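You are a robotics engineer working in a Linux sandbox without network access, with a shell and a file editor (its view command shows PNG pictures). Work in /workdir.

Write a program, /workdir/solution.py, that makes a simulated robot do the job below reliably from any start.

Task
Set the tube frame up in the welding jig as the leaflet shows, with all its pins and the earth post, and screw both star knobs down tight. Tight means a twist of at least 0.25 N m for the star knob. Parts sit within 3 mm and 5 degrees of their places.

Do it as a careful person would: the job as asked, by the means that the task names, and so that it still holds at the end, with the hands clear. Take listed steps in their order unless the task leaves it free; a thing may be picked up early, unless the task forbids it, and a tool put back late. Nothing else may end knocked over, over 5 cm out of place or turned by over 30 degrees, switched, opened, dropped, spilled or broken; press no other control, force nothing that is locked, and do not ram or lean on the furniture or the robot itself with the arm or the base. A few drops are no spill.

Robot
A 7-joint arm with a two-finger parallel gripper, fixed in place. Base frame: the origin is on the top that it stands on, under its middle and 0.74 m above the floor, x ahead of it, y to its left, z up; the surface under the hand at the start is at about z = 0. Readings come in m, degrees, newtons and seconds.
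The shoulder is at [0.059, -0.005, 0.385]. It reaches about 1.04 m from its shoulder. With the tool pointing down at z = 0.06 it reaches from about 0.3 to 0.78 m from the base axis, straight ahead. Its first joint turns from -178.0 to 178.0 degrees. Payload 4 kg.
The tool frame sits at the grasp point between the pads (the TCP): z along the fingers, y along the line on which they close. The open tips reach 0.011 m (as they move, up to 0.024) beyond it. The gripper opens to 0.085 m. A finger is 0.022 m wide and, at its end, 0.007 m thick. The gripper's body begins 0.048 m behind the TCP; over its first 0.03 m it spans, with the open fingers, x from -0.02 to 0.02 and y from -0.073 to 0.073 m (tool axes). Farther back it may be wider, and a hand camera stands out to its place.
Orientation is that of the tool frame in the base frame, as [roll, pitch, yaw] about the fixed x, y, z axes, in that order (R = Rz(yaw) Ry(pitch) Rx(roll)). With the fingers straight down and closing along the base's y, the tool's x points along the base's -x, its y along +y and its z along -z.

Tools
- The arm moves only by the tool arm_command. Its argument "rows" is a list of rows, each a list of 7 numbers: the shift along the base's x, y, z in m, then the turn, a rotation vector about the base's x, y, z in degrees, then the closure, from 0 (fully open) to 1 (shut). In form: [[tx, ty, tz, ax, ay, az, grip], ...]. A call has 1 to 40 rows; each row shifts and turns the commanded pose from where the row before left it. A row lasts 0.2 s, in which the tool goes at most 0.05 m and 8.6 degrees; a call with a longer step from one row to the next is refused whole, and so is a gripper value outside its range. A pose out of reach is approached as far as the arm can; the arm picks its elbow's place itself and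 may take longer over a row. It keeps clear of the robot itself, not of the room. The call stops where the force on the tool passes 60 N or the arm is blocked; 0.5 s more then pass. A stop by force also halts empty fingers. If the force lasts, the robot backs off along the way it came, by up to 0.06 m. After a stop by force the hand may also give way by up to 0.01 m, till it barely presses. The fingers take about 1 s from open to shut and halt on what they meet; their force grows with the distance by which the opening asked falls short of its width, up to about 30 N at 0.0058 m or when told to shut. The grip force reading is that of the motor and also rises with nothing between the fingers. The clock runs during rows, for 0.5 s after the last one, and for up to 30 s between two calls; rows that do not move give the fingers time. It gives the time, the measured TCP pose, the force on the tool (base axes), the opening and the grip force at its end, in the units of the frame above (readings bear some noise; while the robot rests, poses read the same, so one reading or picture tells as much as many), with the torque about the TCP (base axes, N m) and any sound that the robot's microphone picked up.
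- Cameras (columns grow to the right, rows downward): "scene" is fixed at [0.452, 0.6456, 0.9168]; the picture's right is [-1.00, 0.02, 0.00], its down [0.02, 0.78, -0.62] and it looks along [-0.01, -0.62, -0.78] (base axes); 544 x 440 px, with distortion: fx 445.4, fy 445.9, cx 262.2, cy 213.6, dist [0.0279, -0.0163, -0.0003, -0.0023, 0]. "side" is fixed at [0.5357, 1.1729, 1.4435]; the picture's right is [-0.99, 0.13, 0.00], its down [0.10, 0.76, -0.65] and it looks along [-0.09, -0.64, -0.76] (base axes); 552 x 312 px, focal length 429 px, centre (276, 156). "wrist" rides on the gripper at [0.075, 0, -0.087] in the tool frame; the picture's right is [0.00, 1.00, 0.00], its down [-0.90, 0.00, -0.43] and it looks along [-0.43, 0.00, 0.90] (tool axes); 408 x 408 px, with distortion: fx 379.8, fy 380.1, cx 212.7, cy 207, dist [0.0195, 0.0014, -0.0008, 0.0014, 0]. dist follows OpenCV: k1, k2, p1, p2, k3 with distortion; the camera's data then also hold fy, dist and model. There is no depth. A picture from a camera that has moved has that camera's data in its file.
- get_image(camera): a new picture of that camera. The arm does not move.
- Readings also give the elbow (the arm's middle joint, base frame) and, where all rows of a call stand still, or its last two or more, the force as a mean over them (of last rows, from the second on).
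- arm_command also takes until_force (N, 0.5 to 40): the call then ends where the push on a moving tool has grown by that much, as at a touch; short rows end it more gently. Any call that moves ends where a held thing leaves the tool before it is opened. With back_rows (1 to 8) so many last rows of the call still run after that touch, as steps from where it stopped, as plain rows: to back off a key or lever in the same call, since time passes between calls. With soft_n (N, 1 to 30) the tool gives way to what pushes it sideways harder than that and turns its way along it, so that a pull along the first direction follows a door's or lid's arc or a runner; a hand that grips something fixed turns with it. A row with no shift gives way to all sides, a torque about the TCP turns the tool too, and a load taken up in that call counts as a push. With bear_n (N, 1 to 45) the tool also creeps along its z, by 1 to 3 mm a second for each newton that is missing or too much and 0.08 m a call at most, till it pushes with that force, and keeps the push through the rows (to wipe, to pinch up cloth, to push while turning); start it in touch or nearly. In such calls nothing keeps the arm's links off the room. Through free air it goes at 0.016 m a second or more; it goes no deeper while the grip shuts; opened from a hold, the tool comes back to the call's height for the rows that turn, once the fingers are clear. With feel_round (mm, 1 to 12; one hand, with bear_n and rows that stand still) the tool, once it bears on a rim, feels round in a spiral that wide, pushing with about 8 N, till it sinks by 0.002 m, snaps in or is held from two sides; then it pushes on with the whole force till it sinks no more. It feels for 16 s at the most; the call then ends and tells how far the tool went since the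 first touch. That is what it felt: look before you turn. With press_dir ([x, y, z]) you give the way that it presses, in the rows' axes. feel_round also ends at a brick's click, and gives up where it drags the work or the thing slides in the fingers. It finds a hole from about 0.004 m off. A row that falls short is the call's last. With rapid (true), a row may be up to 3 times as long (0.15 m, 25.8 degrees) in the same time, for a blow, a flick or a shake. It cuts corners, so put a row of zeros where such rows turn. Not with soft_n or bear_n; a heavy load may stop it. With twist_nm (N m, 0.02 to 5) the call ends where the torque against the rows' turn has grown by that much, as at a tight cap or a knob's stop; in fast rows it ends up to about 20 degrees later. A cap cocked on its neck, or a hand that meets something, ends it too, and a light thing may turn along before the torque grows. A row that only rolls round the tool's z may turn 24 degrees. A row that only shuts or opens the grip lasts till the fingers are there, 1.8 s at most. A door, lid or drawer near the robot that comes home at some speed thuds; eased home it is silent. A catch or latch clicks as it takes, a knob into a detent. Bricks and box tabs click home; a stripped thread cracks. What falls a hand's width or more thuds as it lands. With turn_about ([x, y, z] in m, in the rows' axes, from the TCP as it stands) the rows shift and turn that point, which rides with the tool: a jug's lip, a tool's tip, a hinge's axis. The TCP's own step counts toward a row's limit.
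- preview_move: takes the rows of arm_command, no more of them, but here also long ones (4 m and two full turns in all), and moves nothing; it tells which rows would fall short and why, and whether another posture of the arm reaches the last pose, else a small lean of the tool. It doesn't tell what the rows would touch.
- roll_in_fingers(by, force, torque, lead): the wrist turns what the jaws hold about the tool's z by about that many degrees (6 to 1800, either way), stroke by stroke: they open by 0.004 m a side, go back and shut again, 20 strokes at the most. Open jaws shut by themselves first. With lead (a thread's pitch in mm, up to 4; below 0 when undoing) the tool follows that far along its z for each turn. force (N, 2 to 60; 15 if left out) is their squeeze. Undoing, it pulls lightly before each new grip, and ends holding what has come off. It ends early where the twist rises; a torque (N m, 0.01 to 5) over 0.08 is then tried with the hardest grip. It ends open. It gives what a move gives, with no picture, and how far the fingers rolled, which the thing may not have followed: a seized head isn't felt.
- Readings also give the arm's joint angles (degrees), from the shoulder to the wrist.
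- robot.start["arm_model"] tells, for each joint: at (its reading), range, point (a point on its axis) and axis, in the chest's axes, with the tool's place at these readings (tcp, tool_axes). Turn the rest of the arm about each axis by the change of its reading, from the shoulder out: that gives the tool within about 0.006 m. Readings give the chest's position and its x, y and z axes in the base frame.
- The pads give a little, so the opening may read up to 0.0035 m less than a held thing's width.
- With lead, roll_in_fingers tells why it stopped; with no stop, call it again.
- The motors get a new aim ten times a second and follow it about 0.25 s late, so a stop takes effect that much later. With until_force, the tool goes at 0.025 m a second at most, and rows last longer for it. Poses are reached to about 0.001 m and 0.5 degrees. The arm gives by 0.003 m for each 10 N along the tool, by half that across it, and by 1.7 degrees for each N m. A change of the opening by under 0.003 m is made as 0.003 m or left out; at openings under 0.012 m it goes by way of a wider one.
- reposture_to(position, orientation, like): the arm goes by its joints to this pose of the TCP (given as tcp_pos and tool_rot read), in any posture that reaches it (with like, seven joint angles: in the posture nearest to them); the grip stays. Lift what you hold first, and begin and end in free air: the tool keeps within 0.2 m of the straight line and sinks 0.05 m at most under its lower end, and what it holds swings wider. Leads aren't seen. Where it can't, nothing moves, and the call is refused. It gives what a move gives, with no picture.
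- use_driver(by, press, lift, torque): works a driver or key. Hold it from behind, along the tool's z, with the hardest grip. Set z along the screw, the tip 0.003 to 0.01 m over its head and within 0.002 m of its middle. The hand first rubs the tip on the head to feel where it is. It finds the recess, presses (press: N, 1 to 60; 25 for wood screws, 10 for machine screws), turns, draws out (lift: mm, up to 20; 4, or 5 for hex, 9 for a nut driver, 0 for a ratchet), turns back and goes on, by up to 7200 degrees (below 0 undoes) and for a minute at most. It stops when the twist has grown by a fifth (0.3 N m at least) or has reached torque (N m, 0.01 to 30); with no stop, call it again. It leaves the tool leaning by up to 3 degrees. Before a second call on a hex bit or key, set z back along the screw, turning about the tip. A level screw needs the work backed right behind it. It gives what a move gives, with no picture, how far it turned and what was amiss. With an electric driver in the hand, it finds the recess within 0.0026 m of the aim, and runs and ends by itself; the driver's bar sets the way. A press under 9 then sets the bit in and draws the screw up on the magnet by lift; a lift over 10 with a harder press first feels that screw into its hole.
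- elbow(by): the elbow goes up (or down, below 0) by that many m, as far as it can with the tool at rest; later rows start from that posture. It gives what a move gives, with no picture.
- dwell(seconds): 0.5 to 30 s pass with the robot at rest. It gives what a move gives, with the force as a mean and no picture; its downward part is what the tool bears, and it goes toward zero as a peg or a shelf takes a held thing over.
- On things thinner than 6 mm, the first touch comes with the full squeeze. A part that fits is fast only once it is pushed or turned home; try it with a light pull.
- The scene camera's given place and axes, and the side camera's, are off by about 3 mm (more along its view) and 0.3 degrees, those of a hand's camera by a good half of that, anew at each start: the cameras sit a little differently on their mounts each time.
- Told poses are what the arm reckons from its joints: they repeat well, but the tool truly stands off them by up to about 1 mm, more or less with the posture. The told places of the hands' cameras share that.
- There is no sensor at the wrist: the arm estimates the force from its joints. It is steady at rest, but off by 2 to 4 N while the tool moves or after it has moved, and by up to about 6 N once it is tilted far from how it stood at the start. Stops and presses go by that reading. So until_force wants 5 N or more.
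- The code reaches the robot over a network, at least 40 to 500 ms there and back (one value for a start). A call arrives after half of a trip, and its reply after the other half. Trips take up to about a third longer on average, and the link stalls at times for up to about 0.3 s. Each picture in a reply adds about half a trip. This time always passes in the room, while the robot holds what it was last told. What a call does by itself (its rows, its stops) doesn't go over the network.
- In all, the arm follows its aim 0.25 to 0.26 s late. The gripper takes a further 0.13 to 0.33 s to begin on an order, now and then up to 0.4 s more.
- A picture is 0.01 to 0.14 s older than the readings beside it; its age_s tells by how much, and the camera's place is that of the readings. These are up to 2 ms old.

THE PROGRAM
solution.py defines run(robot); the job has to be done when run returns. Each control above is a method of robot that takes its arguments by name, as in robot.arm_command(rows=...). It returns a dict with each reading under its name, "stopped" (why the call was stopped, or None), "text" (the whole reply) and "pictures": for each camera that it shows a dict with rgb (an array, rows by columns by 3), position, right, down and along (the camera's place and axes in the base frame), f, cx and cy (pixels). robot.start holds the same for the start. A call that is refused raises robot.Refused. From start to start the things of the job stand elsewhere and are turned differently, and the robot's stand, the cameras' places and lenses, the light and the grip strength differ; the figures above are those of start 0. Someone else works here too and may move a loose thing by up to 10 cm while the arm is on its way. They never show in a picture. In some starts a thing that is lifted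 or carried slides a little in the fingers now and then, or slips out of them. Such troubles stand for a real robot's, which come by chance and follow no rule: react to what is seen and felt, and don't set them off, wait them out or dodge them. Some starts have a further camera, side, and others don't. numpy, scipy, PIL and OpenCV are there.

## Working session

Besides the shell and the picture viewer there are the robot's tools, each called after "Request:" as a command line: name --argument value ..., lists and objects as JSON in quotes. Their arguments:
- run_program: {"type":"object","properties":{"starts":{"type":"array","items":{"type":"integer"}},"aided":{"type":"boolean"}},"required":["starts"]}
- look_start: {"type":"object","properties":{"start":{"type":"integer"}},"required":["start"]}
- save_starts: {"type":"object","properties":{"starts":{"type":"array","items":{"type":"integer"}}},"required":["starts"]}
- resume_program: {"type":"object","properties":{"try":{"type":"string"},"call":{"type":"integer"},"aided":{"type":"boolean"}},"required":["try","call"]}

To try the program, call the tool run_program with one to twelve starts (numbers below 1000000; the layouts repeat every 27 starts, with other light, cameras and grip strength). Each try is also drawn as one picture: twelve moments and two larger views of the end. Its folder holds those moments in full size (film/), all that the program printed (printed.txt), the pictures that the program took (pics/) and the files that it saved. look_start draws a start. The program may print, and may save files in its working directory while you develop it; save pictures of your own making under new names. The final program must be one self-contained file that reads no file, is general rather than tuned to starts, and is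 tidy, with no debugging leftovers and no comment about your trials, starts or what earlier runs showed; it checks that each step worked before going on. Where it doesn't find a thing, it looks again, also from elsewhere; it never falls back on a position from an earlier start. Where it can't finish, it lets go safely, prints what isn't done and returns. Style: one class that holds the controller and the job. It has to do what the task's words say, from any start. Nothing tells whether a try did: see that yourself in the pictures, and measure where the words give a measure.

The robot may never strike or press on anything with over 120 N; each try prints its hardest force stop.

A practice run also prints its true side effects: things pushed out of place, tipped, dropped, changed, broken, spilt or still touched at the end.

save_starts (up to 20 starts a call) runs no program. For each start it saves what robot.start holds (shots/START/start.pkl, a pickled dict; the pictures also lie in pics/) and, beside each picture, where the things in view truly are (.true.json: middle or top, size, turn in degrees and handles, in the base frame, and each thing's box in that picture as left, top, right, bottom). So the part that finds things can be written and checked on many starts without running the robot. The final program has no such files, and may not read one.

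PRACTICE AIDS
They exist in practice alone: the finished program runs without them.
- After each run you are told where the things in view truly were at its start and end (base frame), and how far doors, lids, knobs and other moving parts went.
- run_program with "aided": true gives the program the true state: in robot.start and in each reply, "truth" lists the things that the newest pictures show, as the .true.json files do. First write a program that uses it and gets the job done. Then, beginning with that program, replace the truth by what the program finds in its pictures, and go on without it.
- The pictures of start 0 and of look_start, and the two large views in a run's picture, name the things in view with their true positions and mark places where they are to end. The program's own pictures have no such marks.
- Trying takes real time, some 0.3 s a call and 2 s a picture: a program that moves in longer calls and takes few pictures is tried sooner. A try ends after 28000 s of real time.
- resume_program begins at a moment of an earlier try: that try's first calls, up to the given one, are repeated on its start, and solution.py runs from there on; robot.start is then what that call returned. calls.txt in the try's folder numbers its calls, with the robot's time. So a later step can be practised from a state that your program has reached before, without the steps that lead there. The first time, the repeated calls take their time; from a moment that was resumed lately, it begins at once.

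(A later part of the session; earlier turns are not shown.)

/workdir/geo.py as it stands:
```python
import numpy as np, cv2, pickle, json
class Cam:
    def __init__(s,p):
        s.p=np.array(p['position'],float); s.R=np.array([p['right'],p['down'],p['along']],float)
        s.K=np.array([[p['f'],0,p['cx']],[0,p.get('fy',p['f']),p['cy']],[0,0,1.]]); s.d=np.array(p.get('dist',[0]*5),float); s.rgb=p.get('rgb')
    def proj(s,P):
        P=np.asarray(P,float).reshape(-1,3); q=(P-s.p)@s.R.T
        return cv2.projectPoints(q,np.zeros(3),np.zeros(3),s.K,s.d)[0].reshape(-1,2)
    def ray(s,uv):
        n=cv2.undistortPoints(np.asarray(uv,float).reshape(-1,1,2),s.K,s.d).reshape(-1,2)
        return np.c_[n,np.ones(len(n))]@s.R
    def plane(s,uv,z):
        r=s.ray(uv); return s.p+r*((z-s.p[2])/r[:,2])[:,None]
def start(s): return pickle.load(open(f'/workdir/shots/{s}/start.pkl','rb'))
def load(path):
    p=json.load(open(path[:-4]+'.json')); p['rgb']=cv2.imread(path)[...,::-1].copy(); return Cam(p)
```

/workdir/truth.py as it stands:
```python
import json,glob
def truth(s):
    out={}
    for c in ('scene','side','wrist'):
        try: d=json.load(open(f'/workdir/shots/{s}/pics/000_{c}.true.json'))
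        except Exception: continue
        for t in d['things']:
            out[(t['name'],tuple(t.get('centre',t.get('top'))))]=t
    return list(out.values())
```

Request:
run_program --starts '[204,205,206,207,208,209,210,211,212,213,214,215]'

```text
start 204: the program ran to its end; ended at 1562 s after 587 calls; force stops 0; side effects: none; picture: runs/037_start204/film.png
truly, at the start (base frame, m): short mitred tube middle [0.221, -0.261, 0.013], turned 0.0 degrees; long mitred tube middle [0.336, -0.026, 0.013], turned 6.0 degrees; cross tube middle [0.409, -0.197, 0.013], turned -60.0 degrees; clamp bar middle [0.381, 0.416, 0.006], turned -2.0 degrees; short mitred tube middle [0.523, -0.23, 0.013], turned -77.0 degrees; long mitred tube middle [0.412, -0.107, 0.013], turned 1.0 degrees; cross tube middle [0.639, -0.265, 0.013], turned -50.0 degrees; clamp bar middle [0.587, 0.457, 0.006], turned -172.0 degrees; stop pin middle [0.382, 0.694, 0.02], turned 166.0 degrees; stop pin middle [0.095, 0.473, 0.02], turned -157.0 degrees; stop pin middle [0.048, 0.508, 0.02], turned -115.0 degrees; stop pin middle [0.503, 0.566, 0.02], turned 130.0 degrees; stop pin middle [0.081, 0.304, 0.02], turned 109.0 degrees; stop pin middle [0.306, 0.69, 0.02], turned -131.0 degrees; stop pin middle [0.442, 0.71, 0.02], turned -65.0 degrees; stop pin middle [0.606, 0.548, 0.02], turned 162.0 degrees
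truly, at the end (base frame, m): short mitred tube middle [0.32, 0.075, 0.053], turned 0.0 degrees; long mitred tube middle [0.396, 0.201, 0.053], turned 90.0 degrees; cross tube middle [0.32, 0.125, 0.053], turned 0.0 degrees; clamp bar middle [0.32, 0.25, 0.071], turned 0.0 degrees; short mitred tube middle [0.32, 0.325, 0.053], turned -180.0 degrees; long mitred tube middle [0.244, 0.201, 0.053], turned -90.0 degrees; cross tube middle [0.32, 0.275, 0.053], turned 0.0 degrees; clamp bar middle [0.32, 0.15, 0.071], turned 180.0 degrees; stop pin middle [0.32, 0.05, 0.042], turned -165.0 degrees; stop pin middle [0.219, 0.3, 0.042], turned 169.0 degrees; stop pin middle [0.42, 0.1, 0.042], turned 146.0 degrees; stop pin middle [0.32, 0.35, 0.042], turned -146.0 degrees; stop pin middle [0.22, 0.1, 0.042], turned 108.0 degrees; stop pin middle [0.32, 0.1, 0.042], turned -146.0 degrees; stop pin middle [0.32, 0.3, 0.042], turned -34.0 degrees; stop pin middle [0.42, 0.3, 0.042], turned 162.0 degrees
stop pin: the fingers did not get hold of it
The frame is set up and clamped.

start 205: the program ran to its end; ended at 1622 s after 557 calls; force stops 0; side effects: none; picture: runs/037_start205/film.png
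truly, at the start (base frame, m): short mitred tube middle [0.097, -0.584, 0.013], turned -102.0 degrees; long mitred tube middle [0.203, -0.224, 0.013], turned -53.0 degrees; cross tube middle [0.323, -0.481, 0.013], turned -112.0 degrees; clamp bar middle [0.592, 0.023, 0.006], turned -42.0 degrees; short mitred tube middle [0.199, -0.334, 0.013], turned -53.0 degrees; long mitred tube middle [0.128, -0.37, 0.013], turned 141.0 degrees; cross tube middle [-0.032, -0.404, 0.013], turned 139.0 degrees; clamp bar middle [0.628, 0.062, 0.006], turned -45.0 degrees; stop pin middle [0.282, 0.159, 0.02], turned 54.0 degrees; stop pin middle [0.757, 0.256, 0.02], turned -150.0 degrees; stop pin middle [0.814, 0.093, 0.02], turned 20.0 degrees; stop pin middle [0.79, -0.002, 0.02], turned -163.0 degrees; stop pin middle [0.744, -0.111, 0.02], turned -18.0 degrees; stop pin middle [0.485, 0.226, 0.02], turned 17.0 degrees; stop pin middle [0.393, 0.155, 0.02], turned -141.0 degrees; stop pin middle [0.742, 0.015, 0.012], turned -136.0 degrees
truly, at the end (base frame, m): short mitred tube middle [0.457, 0.004, 0.053], turned 135.0 degrees; long mitred tube middle [0.421, -0.139, 0.053], turned 45.0 degrees; cross tube middle [0.315, -0.138, 0.053], turned -45.0 degrees; clamp bar middle [0.333, -0.119, 0.071], turned -45.0 degrees; short mitred tube middle [0.279, -0.174, 0.053], turned -45.0 degrees; long mitred tube middle [0.315, -0.031, 0.053], turned -135.0 degrees; cross tube middle [0.421, -0.032, 0.053], turned 135.0 degrees; clamp bar middle [0.403, -0.049, 0.071], turned -45.0 degrees; stop pin middle [0.368, 0.057, 0.042], turned 40.0 degrees; stop pin middle [0.297, -0.155, 0.042], turned 180.0 degrees; stop pin middle [0.439, -0.014, 0.042], turned 21.0 degrees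; stop pin middle [0.509, -0.085, 0.042], turned -178.0 degrees; stop pin middle [0.262, -0.191, 0.042], turned -153.0 degrees; stop pin middle [0.368, -0.226, 0.042], turned -42.0 degrees; stop pin middle [0.226, -0.085, 0.042], turned 113.0 degrees; stop pin middle [0.474, 0.021, 0.042], turned -34.0 degrees
The frame is set up and clamped.

start 206: the program ran to its end; ended at 1379 s after 608 calls; force stops 0; side effects: none; picture: runs/037_start206/film.png
truly, at the start (base frame, m): short mitred tube middle [0.269, -0.249, 0.013], turned -146.0 degrees; long mitred tube middle [0.408, 0.056, 0.013], turned -1.0 degrees; cross tube middle [0.425, -0.123, 0.013], turned -105.0 degrees; clamp bar middle [0.398, 0.539, 0.006], turned -1.0 degrees; short mitred tube middle [0.284, -0.134, 0.013], turned 168.0 degrees; long mitred tube middle [0.291, -0.017, 0.013], turned -5.0 degrees; cross tube middle [0.627, 0.005, 0.013], turned 1.0 degrees; clamp bar middle [0.126, 0.732, 0.006], turned 159.0 degrees; stop pin middle [0.36, 0.488, 0.02], turned 73.0 degrees; stop pin middle [0.568, 0.75, 0.02], turned 155.0 degrees; stop pin middle [0.601, 0.608, 0.02], turned -101.0 degrees; stop pin middle [0.415, 0.777, 0.02], turned -8.0 degrees; stop pin middle [0.466, 0.599, 0.02], turned -153.0 degrees; stop pin middle [0.243, 0.577, 0.02], turned 128.0 degrees; stop pin middle [0.163, 0.46, 0.02], turned 56.0 degrees; stop pin middle [0.31, 0.488, 0.02], turned -122.0 degrees
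truly, at the end (base frame, m): short mitred tube middle [0.32, 0.425, 0.053], turned 180.0 degrees; long mitred tube middle [0.396, 0.302, 0.053], turned 90.0 degrees; cross tube middle [0.32, 0.375, 0.053], turned 0.0 degrees; clamp bar middle [0.32, 0.251, 0.071], turned 0.0 degrees; short mitred tube middle [0.32, 0.175, 0.053], turned 0.0 degrees; long mitred tube middle [0.244, 0.301, 0.053], turned -90.0 degrees; cross tube middle [0.32, 0.225, 0.053], turned 0.0 degrees; clamp bar middle [0.32, 0.351, 0.071], turned 180.0 degrees; stop pin middle [0.42, 0.4, 0.042], turned 29.0 degrees; stop pin middle [0.32, 0.4, 0.042], turned 171.0 degrees; stop pin middle [0.32, 0.15, 0.042], turned 109.0 degrees; stop pin middle [0.32, 0.2, 0.042], turned 22.0 degrees; stop pin middle [0.22, 0.4, 0.042], turned -105.0 degrees; stop pin middle [0.32, 0.45, 0.042], turned -110.0 degrees; stop pin middle [0.22, 0.2, 0.042], turned -52.0 degrees; stop pin middle [0.42, 0.2, 0.042], turned 178.0 degrees
stop pin: the fingers did not get hold of it
star knob: it has slipped
The frame is set up and clamped.

start 207: the program ran to its end; ended at 1593 s after 595 calls; force stops 0; side effects: none; picture: runs/037_start207/film.png
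truly, at the start (base frame, m): short mitred tube middle [0.135, -0.473, 0.013], turned -40.0 degrees; long mitred tube middle [0.167, -0.284, 0.013], turned -51.0 degrees; cross tube middle [0.45, -0.271, 0.013], turned -119.0 degrees; clamp bar middle [0.83, 0.06, 0.006], turned -58.0 degrees; short mitred tube middle [0.042, -0.517, 0.013], turned -48.0 degrees; long mitred tube middle [0.143, -0.355, 0.013], turned -40.0 degrees; cross tube middle [0.334, -0.573, 0.013], turned -3.0 degrees; clamp bar middle [0.596, 0.048, 0.006], turned -44.0 degrees; stop pin middle [0.454, 0.245, 0.02], turned 110.0 degrees; stop pin middle [0.515, 0.378, 0.02], turned 20.0 degrees; stop pin middle [0.644, 0.307, 0.02], turned -74.0 degrees; stop pin middle [0.265, 0.017, 0.02], turned -178.0 degrees; stop pin middle [0.724, -0.135, 0.02], turned 1.0 degrees; stop pin middle [0.457, 0.107, 0.02], turned -19.0 degrees; stop pin middle [0.436, 0.3, 0.02], turned -130.0 degrees; stop pin middle [0.627, -0.116, 0.02], turned -29.0 degrees
truly, at the end (base frame, m): short mitred tube middle [0.245, -0.209, 0.053], turned -45.0 degrees; long mitred tube middle [0.387, -0.173, 0.053], turned 45.0 degrees; cross tube middle [0.28, -0.173, 0.053], turned -45.0 degrees; clamp bar middle [0.296, -0.155, 0.071], turned 135.0 degrees; short mitred tube middle [0.421, -0.031, 0.053], turned 135.0 degrees; long mitred tube middle [0.278, -0.067, 0.053], turned -135.0 degrees; cross tube middle [0.385, -0.066, 0.053], turned 135.0 degrees; clamp bar middle [0.368, -0.085, 0.071], turned -45.0 degrees; stop pin middle [0.439, -0.014, 0.042], turned 134.0 degrees; stop pin middle [0.226, -0.226, 0.042], turned -85.0 degrees; stop pin middle [0.262, -0.191, 0.042], turned -119.0 degrees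; stop pin middle [0.403, -0.05, 0.042], turned -148.0 degrees; stop pin middle [0.333, -0.262, 0.042], turned -58.0 degrees; stop pin middle [0.19, -0.12, 0.042], turned -79.0 degrees; stop pin middle [0.474, -0.121, 0.042], turned 170.0 degrees; stop pin middle [0.332, 0.022, 0.042], turned -11.0 degrees
stop pin: the fingers did not get hold of it
earth post: it is no longer where it was
The frame is set up and clamped.

start 208: the program ran to its end; ended at 1478 s after 654 calls; force stops 0; side effects: none; picture: runs/037_start208/film.png
truly, at the start (base frame, m): short mitred tube middle [0.241, -0.215, 0.013], turned 5.0 degrees; long mitred tube middle [0.284, -0.081, 0.013], turned 2.0 degrees; cross tube middle [0.429, -0.298, 0.013], turned 167.0 degrees; clamp bar middle [0.028, 0.442, 0.006], turned -95.0 degrees; short mitred tube middle [0.172, -0.342, 0.013], turned 145.0 degrees; long mitred tube middle [0.44, -0.141, 0.013], turned -2.0 degrees; cross tube middle [0.491, -0.237, 0.013], turned -2.0 degrees; clamp bar middle [0.427, 0.458, 0.006], turned 0.0 degrees; stop pin middle [0.063, 0.266, 0.02], turned 169.0 degrees; stop pin middle [0.145, 0.37, 0.02], turned -154.0 degrees; stop pin middle [0.346, 0.664, 0.02], turned 32.0 degrees; stop pin middle [0.421, 0.295, 0.02], turned -144.0 degrees; stop pin middle [0.257, 0.688, 0.02], turned 31.0 degrees; stop pin middle [0.529, 0.514, 0.02], turned -1.0 degrees; stop pin middle [0.089, 0.523, 0.02], turned -130.0 degrees; stop pin middle [0.581, 0.549, 0.02], turned -89.0 degrees
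truly, at the end (base frame, m): short mitred tube middle [0.271, 0.025, 0.053], turned 0.0 degrees; long mitred tube middle [0.346, 0.15, 0.053], turned 90.0 degrees; cross tube middle [0.27, 0.226, 0.053], turned -180.0 degrees; clamp bar middle [0.269, 0.1, 0.071], turned 180.0 degrees; short mitred tube middle [0.27, 0.275, 0.053], turned 180.0 degrees; long mitred tube middle [0.194, 0.151, 0.053], turned -90.0 degrees; cross tube middle [0.27, 0.075, 0.053], turned 0.0 degrees; clamp bar middle [0.269, 0.201, 0.071], turned 0.0 degrees; stop pin middle [0.17, 0.05, 0.042], turned 139.0 degrees; stop pin middle [0.37, 0.05, 0.042], turned 120.0 degrees; stop pin middle [0.27, 0.0, 0.042], turned 61.0 degrees; stop pin middle [0.17, 0.25, 0.042], turned -69.0 degrees; stop pin middle [0.27, 0.25, 0.042], turned 1.0 degrees; stop pin middle [0.27, 0.05, 0.042], turned 90.0 degrees; stop pin middle [0.37, 0.25, 0.042], turned 169.0 degrees; stop pin middle [0.27, 0.3, 0.042], turned -73.0 degrees
cross tube: it has slipped
The frame is set up and clamped.

start 209: the program ran to its end; ended at 1434 s after 573 calls; force stops 0; side effects: none; picture: runs/037_start209/film.png
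truly, at the start (base frame, m): short mitred tube middle [0.365, -0.187, 0.013], turned 2.0 degrees; long mitred tube middle [0.376, -0.032, 0.013], turned 8.0 degrees; cross tube middle [0.578, -0.16, 0.013], turned -134.0 degrees; clamp bar middle [0.368, 0.44, 0.006], turned 7.0 degrees; short mitred tube middle [0.213, -0.317, 0.013], turned -59.0 degrees; long mitred tube middle [0.36, -0.118, 0.013], turned 1.0 degrees; cross tube middle [0.523, -0.291, 0.013], turned 109.0 degrees; clamp bar middle [0.443, 0.727, 0.006], turned 178.0 degrees; stop pin middle [0.137, 0.692, 0.02], turned 62.0 degrees; stop pin middle [0.553, 0.517, 0.02], turned -175.0 degrees; stop pin middle [0.111, 0.632, 0.02], turned 124.0 degrees; stop pin middle [0.504, 0.496, 0.02], turned 65.0 degrees; stop pin middle [0.566, 0.599, 0.02], turned 100.0 degrees; stop pin middle [0.21, 0.734, 0.02], turned 103.0 degrees; stop pin middle [0.542, 0.45, 0.02], turned -178.0 degrees; stop pin middle [0.071, 0.421, 0.02], turned -44.0 degrees
truly, at the end (base frame, m): short mitred tube middle [0.321, 0.075, 0.053], turned 0.0 degrees; long mitred tube middle [0.396, 0.2, 0.053], turned 90.0 degrees; cross tube middle [0.319, 0.125, 0.053], turned 180.0 degrees; clamp bar middle [0.32, 0.15, 0.071], turned 0.0 degrees; short mitred tube middle [0.32, 0.325, 0.053], turned -180.0 degrees; long mitred tube middle [0.244, 0.199, 0.053], turned -90.0 degrees; cross tube middle [0.32, 0.275, 0.053], turned 180.0 degrees; clamp bar middle [0.32, 0.25, 0.071], turned 0.0 degrees; stop pin middle [0.32, 0.05, 0.042], turned -13.0 degrees; stop pin middle [0.42, 0.3, 0.042], turned -175.0 degrees; stop pin middle [0.32, 0.1, 0.042], turned 64.0 degrees; stop pin middle [0.42, 0.1, 0.042], turned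 34.0 degrees; stop pin middle [0.32, 0.35, 0.042], turned 115.0 degrees; stop pin middle [0.32, 0.3, 0.042], turned 73.0 degrees; stop pin middle [0.22, 0.3, 0.042], turned -145.0 degrees; stop pin middle [0.22, 0.1, 0.042], turned -34.0 degrees
stop pin: the fingers did not get hold of it
The frame is set up and clamped.

start 210: the program ran to its end; ended at 1379 s after 542 calls; force stops 0; side effects: none; picture: runs/037_start210/film.png
truly, at the start (base frame, m): short mitred tube middle [0.121, -0.377, 0.013], turned -44.0 degrees; long mitred tube middle [0.187, -0.232, 0.013], turned -47.0 degrees; cross tube middle [0.266, -0.597, 0.013], turned -12.0 degrees; clamp bar middle [0.574, 0.041, 0.006], turned -42.0 degrees; short mitred tube middle [0.025, -0.413, 0.013], turned -66.0 degrees; long mitred tube middle [0.097, -0.248, 0.013], turned -49.0 degrees; cross tube middle [0.141, -0.567, 0.013], turned 37.0 degrees; clamp bar middle [0.632, 0.058, 0.006], turned -46.0 degrees; stop pin middle [0.4, 0.19, 0.02], turned 39.0 degrees; stop pin middle [0.535, 0.153, 0.02], turned -58.0 degrees; stop pin middle [0.762, 0.226, 0.02], turned -47.0 degrees; stop pin middle [0.776, -0.043, 0.02], turned 126.0 degrees; stop pin middle [0.586, 0.376, 0.02], turned -174.0 degrees; stop pin middle [0.639, 0.359, 0.02], turned 34.0 degrees; stop pin middle [0.82, 0.232, 0.02], turned 10.0 degrees; stop pin middle [0.346, 0.101, 0.02], turned -32.0 degrees
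truly, at the end (base frame, m): short mitred tube middle [0.279, -0.173, 0.053], turned -45.0 degrees; long mitred tube middle [0.422, -0.138, 0.053], turned 45.0 degrees; cross tube middle [0.314, -0.138, 0.053], turned -45.0 degrees; clamp bar middle [0.333, -0.12, 0.071], turned -45.0 degrees; short mitred tube middle [0.457, 0.004, 0.053], turned 135.0 degrees; long mitred tube middle [0.315, -0.031, 0.053], turned -135.0 degrees; cross tube middle [0.421, -0.032, 0.053], turned 135.0 degrees; clamp bar middle [0.404, -0.049, 0.071], turned -45.0 degrees; stop pin middle [0.368, 0.057, 0.042], turned 25.0 degrees; stop pin middle [0.368, -0.227, 0.042], turned -103.0 degrees; stop pin middle [0.297, -0.156, 0.042], turned -77.0 degrees; stop pin middle [0.509, -0.085, 0.042], turned 110.0 degrees; stop pin middle [0.262, -0.191, 0.042], turned 111.0 degrees; stop pin middle [0.439, -0.014, 0.042], turned 4.0 degrees; stop pin middle [0.474, 0.021, 0.042], turned -5.0 degrees; stop pin middle [0.226, -0.085, 0.042], turned -17.0 degrees
The frame is set up and clamped.

start 211: the program ran to its end; ended at 1597 s after 643 calls; force stops 0; side effects: none; picture: runs/037_start211/film.png
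truly, at the start (base frame, m): short mitred tube middle [0.364, -0.369, 0.013], turned -165.0 degrees; long mitred tube middle [0.275, -0.084, 0.013], turned -6.0 degrees; cross tube middle [0.471, -0.218, 0.013], turned -110.0 degrees; clamp bar middle [0.376, 0.375, 0.006], turned -7.0 degrees; short mitred tube middle [0.172, -0.276, 0.013], turned 12.0 degrees; long mitred tube middle [0.242, -0.172, 0.013], turned -8.0 degrees; cross tube middle [0.541, -0.229, 0.013], turned -84.0 degrees; clamp bar middle [0.395, 0.436, 0.006], turned -178.0 degrees; stop pin middle [0.109, 0.57, 0.02], turned -138.0 degrees; stop pin middle [0.286, 0.653, 0.02], turned -148.0 degrees; stop pin middle [0.54, 0.589, 0.02], turned -138.0 degrees; stop pin middle [0.206, 0.392, 0.02], turned 93.0 degrees; stop pin middle [0.029, 0.471, 0.02], turned 159.0 degrees; stop pin middle [0.119, 0.255, 0.02], turned -139.0 degrees; stop pin middle [0.176, 0.588, 0.02], turned 113.0 degrees; stop pin middle [0.076, 0.353, 0.02], turned 106.0 degrees
truly, at the end (base frame, m): short mitred tube middle [0.27, 0.275, 0.053], turned -180.0 degrees; long mitred tube middle [0.346, 0.15, 0.053], turned 90.0 degrees; cross tube middle [0.27, 0.075, 0.053], turned 0.0 degrees; clamp bar middle [0.269, 0.2, 0.071], turned 0.0 degrees; short mitred tube middle [0.27, 0.025, 0.053], turned 0.0 degrees; long mitred tube middle [0.194, 0.15, 0.053], turned -90.0 degrees; cross tube middle [0.27, 0.225, 0.053], turned 0.0 degrees; clamp bar middle [0.269, 0.1, 0.071], turned 180.0 degrees; stop pin middle [0.37, 0.05, 0.042], turned 147.0 degrees; stop pin middle [0.37, 0.25, 0.042], turned -174.0 degrees; stop pin middle [0.27, 0.25, 0.042], turned -138.0 degrees; stop pin middle [0.17, 0.05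, 0.042], turned 48.0 degrees; stop pin middle [0.27, 0.0, 0.042], turned 129.0 degrees; stop pin middle [0.27, 0.3, 0.042], turned -94.0 degrees; stop pin middle [0.17, 0.25, 0.042], turned 68.0 degrees; stop pin middle [0.27, 0.05, 0.042], turned 136.0 degrees
cross tube: the fingers did not get hold of it
The frame is set up and clamped.

start 212: the program ran to its end; ended at 1566 s after 711 calls; force stops 0; side effects: none; picture: runs/037_start212/film.png
truly, at the start (base frame, m): short mitred tube middle [0.094, -0.412, 0.013], turned -47.0 degrees; long mitred tube middle [0.15, -0.301, 0.013], turned -44.0 degrees; cross tube middle [-0.011, -0.552, 0.013], turned 17.0 degrees; clamp bar middle [0.529, -0.028, 0.006], turned -53.0 degrees; short mitred tube middle [0.003, -0.385, 0.013], turned -45.0 degrees; long mitred tube middle [0.084, -0.322, 0.013], turned -44.0 degrees; cross tube middle [0.208, -0.548, 0.013], turned -119.0 degrees; clamp bar middle [0.601, 0.038, 0.006], turned -22.0 degrees; stop pin middle [0.775, 0.073, 0.02], turned 136.0 degrees; stop pin middle [0.607, 0.279, 0.02], turned 89.0 degrees; stop pin middle [0.763, -0.127, 0.02], turned 161.0 degrees; stop pin middle [0.419, 0.077, 0.02], turned 9.0 degrees; stop pin middle [0.525, 0.327, 0.02], turned 93.0 degrees; stop pin middle [0.699, -0.079, 0.02], turned 40.0 degrees; stop pin middle [0.443, 0.248, 0.02], turned 160.0 degrees; stop pin middle [0.719, 0.21, 0.02], turned 31.0 degrees
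truly, at the end (base frame, m): short mitred tube middle [0.209, -0.173, 0.053], turned -45.0 degrees; long mitred tube middle [0.352, -0.138, 0.053], turned 45.0 degrees; cross tube middle [0.351, -0.033, 0.053], turned -45.0 degrees; clamp bar middle [0.262, -0.12, 0.071], turned -45.0 degrees; short mitred tube middle [0.386, 0.004, 0.053], turned 135.0 degrees; long mitred tube middle [0.244, -0.031, 0.053], turned -135.0 degrees; cross tube middle [0.244, -0.138, 0.053], turned -45.0 degrees; clamp bar middle [0.332, -0.05, 0.071], turned -45.0 degrees; stop pin middle [0.191, -0.191, 0.042], turned 166.0 degrees; stop pin middle [0.226, -0.156, 0.042], turned 0.0 degrees; stop pin middle [0.403, 0.021, 0.042], turned 94.0 degrees; stop pin middle [0.155, -0.085, 0.042], turned -80.0 degrees; stop pin middle [0.438, -0.085, 0.042], turned 50.0 degrees; stop pin middle [0.297, -0.226, 0.042], turned -8.0 degrees; stop pin middle [0.297, 0.057, 0.042], turned 146.0 degrees; stop pin middle [0.368, -0.014, 0.042], turned 16.0 degrees
stop pin: the fingers did not get hold of it
The frame is set up and clamped.

start 213: the program ran to its end; ended at 1509 s after 669 calls; force stops 0; side effects: none; picture: runs/037_start213/film.png
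truly, at the start (base frame, m): short mitred tube middle [0.2, -0.229, 0.013], turned -10.0 degrees; long mitred tube middle [0.314, -0.099, 0.013], turned 1.0 degrees; cross tube middle [0.373, -0.284, 0.013], turned 0.0 degrees; clamp bar middle [0.416, 0.301, 0.006], turned -76.0 degrees; short mitred tube middle [0.2, -0.302, 0.013], turned 8.0 degrees; long mitred tube middle [0.287, -0.167, 0.013], turned -1.0 degrees; cross tube middle [0.549, -0.254, 0.013], turned -122.0 degrees; clamp bar middle [0.387, 0.437, 0.006], turned -168.0 degrees; stop pin middle [0.175, 0.689, 0.02], turned -89.0 degrees; stop pin middle [0.604, 0.513, 0.02], turned 154.0 degrees; stop pin middle [0.592, 0.388, 0.02], turned 168.0 degrees; stop pin middle [0.314, 0.615, 0.02], turned 42.0 degrees; stop pin middle [0.486, 0.528, 0.02], turned -42.0 degrees; stop pin middle [0.517, 0.341, 0.02], turned -60.0 degrees; stop pin middle [0.167, 0.45, 0.02], turned 175.0 degrees; stop pin middle [0.247, 0.344, 0.02], turned -135.0 degrees
truly, at the end (base frame, m): short mitred tube middle [0.27, 0.025, 0.053], turned 0.0 degrees; long mitred tube middle [0.346, 0.149, 0.053], turned 90.0 degrees; cross tube middle [0.27, 0.075, 0.053], turned 0.0 degrees; clamp bar middle [0.27, 0.2, 0.071], turned -180.0 degrees; short mitred tube middle [0.27, 0.275, 0.053], turned 180.0 degrees; long mitred tube middle [0.194, 0.15, 0.053], turned -90.0 degrees; cross tube middle [0.27, 0.226, 0.053], turned 0.0 degrees; clamp bar middle [0.269, 0.1, 0.071], turned -180.0 degrees; stop pin middle [0.27, 0.0, 0.042], turned -89.0 degrees; stop pin middle [0.27, 0.3, 0.042], turned 169.0 degrees; stop pin middle [0.37, 0.25, 0.042], turned -176.0 degrees; stop pin middle [0.27, 0.25, 0.042],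 turned 12.0 degrees; stop pin middle [0.27, 0.05, 0.042], turned 33.0 degrees; stop pin middle [0.17, 0.05, 0.042], turned -121.0 degrees; stop pin middle [0.37, 0.05, 0.042], turned 101.0 degrees; stop pin middle [0.17, 0.25, 0.042], turned -135.0 degrees
earth post: it is no longer where it was
The frame is set up and clamped.

start 214: the program ran to its end; ended at 1587 s after 638 calls; force stops 0; side effects: none; picture: runs/037_start214/film.png
truly, at the start (base frame, m): short mitred tube middle [0.213, -0.261, 0.013], turned -2.0 degrees; long mitred tube middle [0.398, -0.158, 0.013], turned 0.0 degrees; cross tube middle [0.501, -0.386, 0.013], turned 74.0 degrees; clamp bar middle [0.403, 0.342, 0.006], turned 1.0 degrees; short mitred tube middle [0.288, -0.42, 0.013], turned 149.0 degrees; long mitred tube middle [0.387, -0.201, 0.013], turned -1.0 degrees; cross tube middle [0.604, -0.228, 0.013], turned 52.0 degrees; clamp bar middle [0.48, 0.398, 0.006], turned -4.0 degrees; stop pin middle [0.084, 0.507, 0.02], turned 79.0 degrees; stop pin middle [0.281, 0.567, 0.012], turned -174.0 degrees; stop pin middle [0.196, 0.606, 0.02], turned 42.0 degrees; stop pin middle [0.46, 0.599, 0.02], turned 10.0 degrees; stop pin middle [0.482, 0.228, 0.02], turned -45.0 degrees; stop pin middle [0.36, 0.512, 0.026], turned 96.0 degrees; stop pin middle [0.199, 0.451, 0.02], turned -9.0 degrees; stop pin middle [0.15, 0.284, 0.02], turned -113.0 degrees
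truly, at the end (base frame, m): short mitred tube middle [0.32, -0.025, 0.053], turned 0.0 degrees; long mitred tube middle [0.396, 0.101, 0.053], turned 90.0 degrees; cross tube middle [0.32, 0.176, 0.053], turned 180.0 degrees; clamp bar middle [0.319, 0.05, 0.071], turned 0.0 degrees; short mitred tube middle [0.319, 0.225, 0.053], turned 180.0 degrees; long mitred tube middle [0.244, 0.1, 0.053], turned -90.0 degrees; cross tube middle [0.32, 0.025, 0.053], turned 0.0 degrees; clamp bar middle [0.319, 0.151, 0.071], turned 0.0 degrees; stop pin middle [0.42, 0.2, 0.042], turned 4.0 degrees; stop pin middle [0.32, 0.25, 0.042], turned -50.0 degrees; stop pin middle [0.32, -0.05, 0.042], turned -93.0 degrees; stop pin middle [0.32, 0.0, 0.042], turned -80.0 degrees; stop pin middle [0.22, 0.0, 0.042], turned -92.0 degrees; stop pin middle [0.32, 0.2, 0.042], turned 81.0 degrees; stop pin middle [0.42, 0.0, 0.042], turned -54.0 degrees; stop pin middle [0.22, 0.2, 0.042], turned 170.0 degrees
stop pin: the fingers did not get hold of it
The frame is set up and clamped.

start 215: the program ran to its end; ended at 1348 s after 564 calls; force stops 0; side effects: none; picture: runs/037_start215/film.png
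truly, at the start (base frame, m): short mitred tube middle [0.325, -0.16, 0.013], turned 0.0 degrees; long mitred tube middle [0.367, -0.035, 0.013], turned 5.0 degrees; cross tube middle [0.43, -0.244, 0.013], turned -27.0 degrees; clamp bar middle [0.419, 0.426, 0.006], turned -6.0 degrees; short mitred tube middle [0.257, -0.305, 0.013], turned 31.0 degrees; long mitred tube middle [0.35, -0.102, 0.013], turned 5.0 degrees; cross tube middle [0.57, -0.085, 0.013], turned 92.0 degrees; clamp bar middle [0.437, 0.499, 0.006], turned 2.0 degrees; stop pin middle [0.297, 0.68, 0.02], turned 4.0 degrees; stop pin middle [0.177, 0.247, 0.02], turned -16.0 degrees; stop pin middle [0.422, 0.703, 0.02], turned 51.0 degrees; stop pin middle [0.286, 0.39, 0.02], turned -159.0 degrees; stop pin middle [0.576, 0.575, 0.02], turned 54.0 degrees; stop pin middle [0.214, 0.689, 0.02], turned 115.0 degrees; stop pin middle [0.475, 0.284, 0.02], turned -172.0 degrees; stop pin middle [0.61, 0.476, 0.02], turned 62.0 degrees
truly, at the end (base frame, m): short mitred tube middle [0.32, 0.075, 0.053], turned 0.0 degrees; long mitred tube middle [0.396, 0.201, 0.053], turned 90.0 degrees; cross tube middle [0.32, 0.275, 0.053], turned 0.0 degrees; clamp bar middle [0.32, 0.15, 0.071], turned 0.0 degrees; short mitred tube middle [0.32, 0.325, 0.053], turned -180.0 degrees; long mitred tube middle [0.244, 0.199, 0.053], turned -90.0 degrees; cross tube middle [0.32, 0.125, 0.053], turned -180.0 degrees; clamp bar middle [0.319, 0.25, 0.071], turned 0.0 degrees; stop pin middle [0.42, 0.101, 0.042], turned -56.0 degrees; stop pin middle [0.22, 0.3, 0.042], turned -122.0 degrees; stop pin middle [0.32, 0.3, 0.042], turned 80.0 degrees; stop pin middle [0.32, 0.1, 0.042], turned 141.0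 degrees; stop pin middle [0.32, 0.05, 0.042], turned 99.0 degrees; stop pin middle [0.42, 0.3, 0.042], turned 84.0 degrees; stop pin middle [0.22, 0.1, 0.042], turned 54.0 degrees; stop pin middle [0.32, 0.35, 0.042], turned 152.0 degrees
earth post: it is no longer where it was
earth post: it has slipped
The frame is set up and clamped.
```

```bash
cd /workdir && ls runs/037_start204 runs/037_start204/film && head -5 runs/037_start204/calls.txt | cut -c1-400 && tail -12 runs/037_start204/calls.txt | cut -c1-300; cat runs/037_start204/printed.txt; cat off.py
```

```text
runs/037_start204:
calls.txt
film
film.png
pics
printed.txt
solution.py

runs/037_start204/film:
00_0s.png
01_46s.png
02_91s.png
03_179s.png
04_247s.png
05_346s.png
06_540s.png
07_751s.png
08_983s.png
09_1151s.png
10_1352s.png
11_1562s.png
1 7.3 s reposture_to
2 7.7 s get_image
3 10.3 s reposture_to
4 10.6 s get_image
5 15.7 s reposture_to
576 1539.5 s get_image
577 1541.3 s arm_command
578 1543.8 s arm_command
579 1545.7 s arm_command
580 1547.7 s arm_command
581 1549.6 s arm_command
582 1552.4 s reposture_to
583 1552.8 s get_image
584 1558.5 s reposture_to
585 1559.0 s get_image
586 1560.8 s arm_command
587 1561.8 s arm_command
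stop pin: the fingers did not get hold of it
The frame is set up and clamped.
import importlib, numpy as np, cv2, pickle, json, glob
from lib import *
import lib
from geo import start
from truth import truth
np.set_printoptions(precision=4,suppress=True,linewidth=200)
class Fake:
    class Refused(Exception): pass
    def __init__(s,k): s.start=start(k)
def setter(k): return JigSetter(Fake(k))
J=json.load(open('/workdir/jigs.json'))
def staged(s):
    j=setter(s); x,y,t=J[str(s)]; jig=pose((x,y,0.04),t)
    j.jig=Record(kind='jig',pose=jig,doubt=0.); j.things=[j.jig]
    j.table=j.box((-0.64,-0.415,-1),(0.64,0.455,2),jig)
    j.reading=dict(j.reading)
    def repose(tool,q): j.reading['joint angles']=q; j.aim=j.tool=tool; j.hops+=1; return True
    j.repose=repose; j.hops=0
    return j
def surveyed(path,cal=True):
    import re
    k=int(re.search(r'start(\d+)',path).group(1))%27
    j=setter(k); d=pickle.load(open(f'/workdir/runs/{path}/survey.pkl','rb'))
    j.told_mount=d['mount']; j.jig=Record(kind='jig',pose=d['jig'],doubt=0.); j.things=[j.jig]; j.table=d['table']
    for v in d['views']+d['fixed']:
        v.rgb=v.rgb.astype(np.float32); v.slopes=v.classes=None; v.open=j.finger_mask(v)
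    if cal: j.calibrate(d['views']); j.learn_wood(d['views'])
    return j,d['views'],d['fixed'],k
def draw(j,v,items,sc=2,crop=None,held=False):
    im=cv2.resize(v.rgb[...,::-1].astype(np.uint8),None,fx=sc,fy=sc,interpolation=cv2.INTER_CUBIC)
    for kind,f in items:
        p,_=j.shown_edges(v,kind,f,(),held)
        for u in j.project(v,carry(f,p)):
            cv2.circle(im,tuple(np.round((u*sc+(sc-1)/2)*4).astype(int)),2,(0,255,0),-1,cv2.LINE_AA,2)
    if crop is not None:
        u=j.project(v,np.array(crop[0])); r=int(crop[1]*sc)
        im=cv2.getRectSubPix(im,(2*r,2*r),(float(np.clip(u[0]*sc,0,im.shape[1]-1)),float(np.clip(u[1]*sc,0,im.shape[0]-1))))
    return im
def pic(j,path,gap=0.0852):
    p=json.load(open(path[:-4]+'.json')); p['rgb']=cv2.imread(path)[...,::-1].copy(); j.gap=gap
    return j.make_view(p,'wrist' in path)
def stocked(path):
    j,V,F,k=surveyed(path,False); d=pickle.load(open(f'/workdir/runs/{path}/survey.pkl','rb'))
    j.things=d['things']; j.jig=j.things[0]; j.mount_error=d['error']; j.wood=d['wood']; j.calibrated=True; j.level=j.jig.pose[2,3]-JIG_SIZE[2]
    j.reading=dict(j.reading); j.hops=0
    def repose(tool,q): j.reading['joint angles']=q; j.aim=j.tool=tool; j.hops+=1; return True
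    j.repose=repose
    return j,V,F,k
def loadview(run,n):
    v=pickle.load(open(f'/workdir/runs/{run}/view{n:03d}.pkl','rb')); v.rgb=v.rgb.astype(np.float32); v.slopes=v.classes=None; return v
def loadck(run,n):
    import re
    j=JigSetter.__new__(JigSetter); st,seats,i,c=pickle.load(open(f'/workdir/runs/{run}/ck{n:02d}.pkl','rb')); vars(j).update(st); j.jig.seat=None; j.known={}; j.picks={}
    for t in j.things: t.astray=getattr(t,'astray',False)
    return j,seats
def tw(T): t = twist_of(T); return np.r_[t[:3] * 1000, np.degrees(t[3:])]
def top(j,size=460,c=(0.35,0.1),span=1.3):
    im=np.full((size,size,3),255,np.uint8)
    px=lambda p:np.round(np.c_[size/2-(p[:,1]-c[1])*size/span,size/2-(p[:,0]-c[0])*size/span]).astype(np.int32)
    for t in j.things:
        if t.kind=='unseen': continue
        cv2.polylines(im,[cv2.convexHull(px(carry(t.pose,j.skin(t.kind))))],True,(0,0,0) if t.seat is None else (0,150,0),1)
    return im

def restock(run):
    """checkpoint 0 with the survey's views evaluated anew"""
    j,seats=loadck(run,0); L=open(f'/workdir/runs/{run}/log.txt').read(); n0=int(L.split('=== SEAT 0')[1].split('call')[1].split()[0])
    V=[loadview(run,n) for n in sorted(int(f[-7:-4]) for f in glob.glob(f'/workdir/runs/{run}/view*.pkl')) if n<=n0]
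    for v in V: v.camera=v.tool@j.mount; v.open=j.finger_mask(v)
    j.things=[j.jig]; j.things.append(j.find_leaflet(V))
    j.things+=j.take_stock(V,{'rack':1}); j.things+=j.take_stock(V,PARTS)
    return j,seats,V

class Loader(pickle.Unpickler):
    def persistent_load(s, p):
        return None if p == 'none' else pickle.load(open('/workdir/runs/%s/view%03d.pkl' % p, 'rb')).rgb.astype(np.float32)
def loadst(run, n):
    j = JigSetter.__new__(JigSetter); state, step, i = Loader(open('/workdir/runs/%s/st%03d.pkl' % (run, n), 'rb')).load()
    vars(j).update(state); j.known, j.picks = {}, {}
    for v in j.stations + j.references: v.slopes = v.classes = None
    vars(j).setdefault('letdowns',[]); vars(j).setdefault('vain_searches',0)
    for t in j.things: vars(t).setdefault('looks',0)
    for t in j.seats: vars(t).setdefault('turned',0)
    return j, j.seats[i]
def sts(run): return sorted(int(f.split('/st')[-1][:-4]) for f in glob.glob(f'/workdir/runs/{run}/st*.pkl'))
def sheet(ims,c=4,size=None,name='a'):
    ims=[cv2.resize(i,(size,size)) if size else i for i in ims]
    while len(ims)%c: ims.append(ims[0]*0)
    cv2.imwrite(f'/workdir/v/{name}.png',np.vstack([np.hstack(ims[i:i+c]) for i in range(0,len(ims),c)]))
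```

View /workdir/runs/037_start204/film.png

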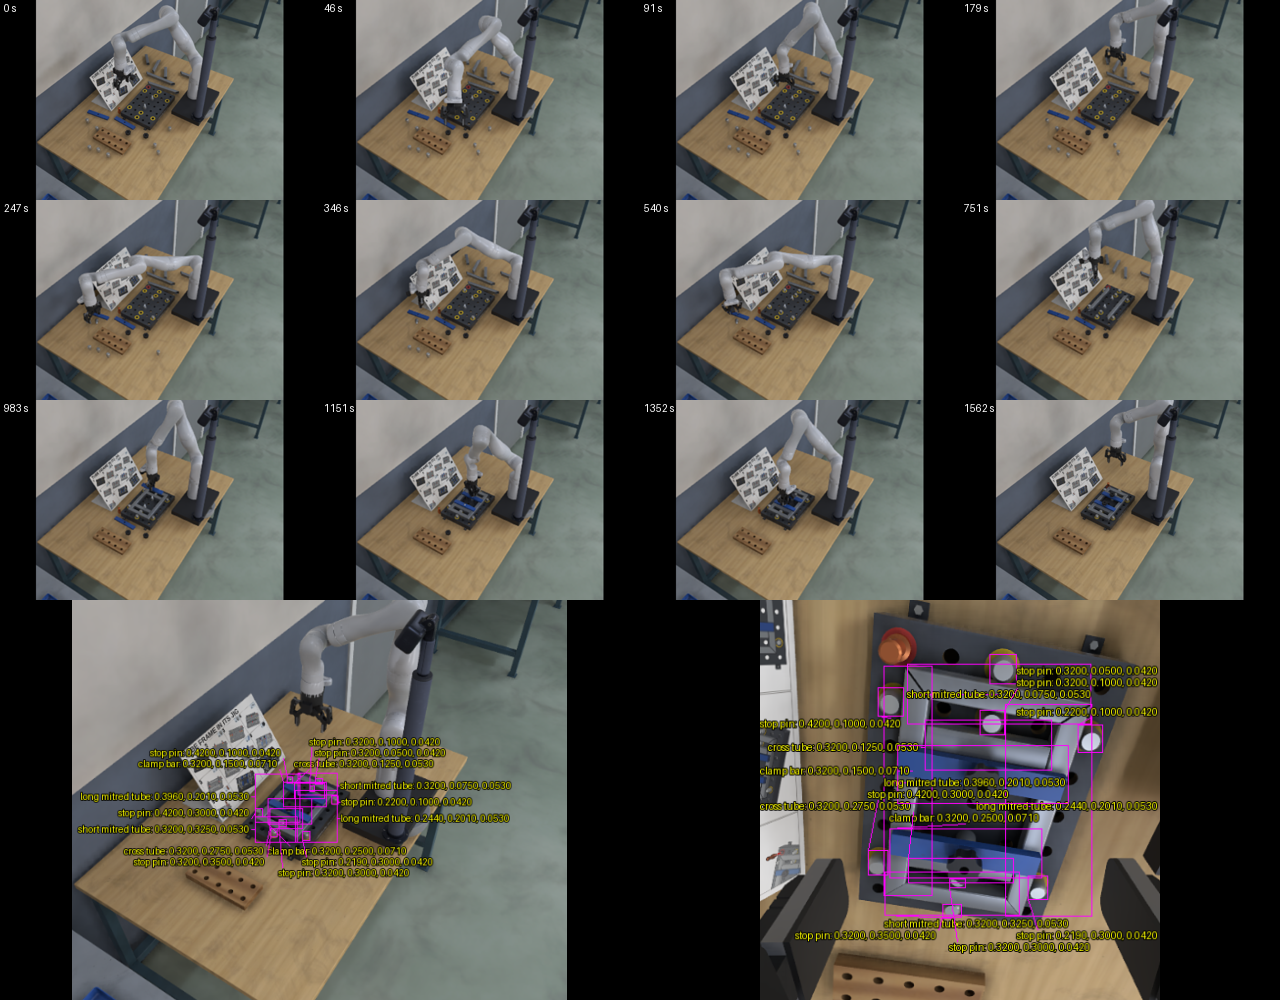

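```bash
cd /workdir && ls runs/037_start204/pics | tail -6 && python3 - <<'E'
import glob,cv2,numpy as np
ims=[]
for d in sorted(glob.glob('runs/037_start*')):
    p=sorted(glob.glob(d+'/pics/*wrist.png'))[-1]
    im=cv2.imread(p); im=cv2.resize(im,(440,440),interpolation=cv2.INTER_CUBIC)
    cv2.putText(im,d[-3:],(5,25),0,0.8,(0,255,255),2); ims.append(im)
cv2.imwrite('v/a.png',np.vstack([np.hstack(ims[i:i+4]) for i in (0,4,8)]))
E
grep -h "SAID" runs/03[56]_start*/log.txt | sort | uniq -c | sort -rn | head -20; cat ev.sh sh.sh
```

```text
633_wrist.json
633_wrist.png
640_wrist.json
640_wrist.png
642_wrist.json
642_wrist.png
     23 SAID The frame is set up and clamped.
     11 SAID pin: it has slipped
      7 SAID pin: the fingers did not get hold of it
      7 SAID cross: it has slipped
      6 SAID post: it has slipped
      5 SAID post: it is no longer where it was
      4 SAID short: it has slipped
      2 SAID long: it has slipped
      2 SAID knob: it has slipped
      1 SAID real 5303 calls 919
      1 SAID real 2335 calls 825
      1 SAID real 1985 calls 718
      1 SAID real 1922 calls 772
      1 SAID real 1905 calls 729
      1 SAID real 1901 calls 779
      1 SAID real 1852 calls 740
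      1 SAID real 1839 calls 619
      1 SAID real 1807 calls 746
      1 SAID real 1782 calls 608
      1 SAID real 1765 calls 620
#!/bin/bash
grep -E "^(===|SAID|DROP)" runs/$1/log.txt | awk '/===/{s=$4; c=$NF; next} {printf "%s@%s %s | ", s, c, $0}' | sed -E 's/SAID [a-z]+: //g; s/the fingers met something on the way down/MET/g; s/the fingers did not get hold of it/MISS/g; s/[0-9@]+ it has slipped/~/g; s/it is no longer where it was/GONE/g; s/it does not lie in its place/NOTIN/g; s/it does not go into its place/NOGO/g; s/DROP ([a-z]+) [a-z]+ /D-\1/g; s/\. */,/g; s/  */ /g; s/\| ~/~/g' | cut -c1-${2:-1500}; echo
#!/bin/bash
# usage: sh.sh RUN FROMCALL TOCALL [width] : the events of a log between two calls
awk -v a=$2 -v b=$3 '/^ #[0-9]/{n=substr($1,2)+0} n>=a && n<=b' runs/$1/log.txt | grep -E "^(===|DROP|STRAY|STOCK \[.+\]|SEEN|SAID|PLAN|REVIEW|RELOC|SURVEY|HOLD|ENTER|SCREW|GLIDE|   REFUSED)|STOP" | sed -E "s/array//g; s/'//g; s/ +/ /g; s/-> \[[^]]*\] \[[^]]*\]//; s/the commanded pose is now the measured one//" | cut -c1-${4:-170}
```

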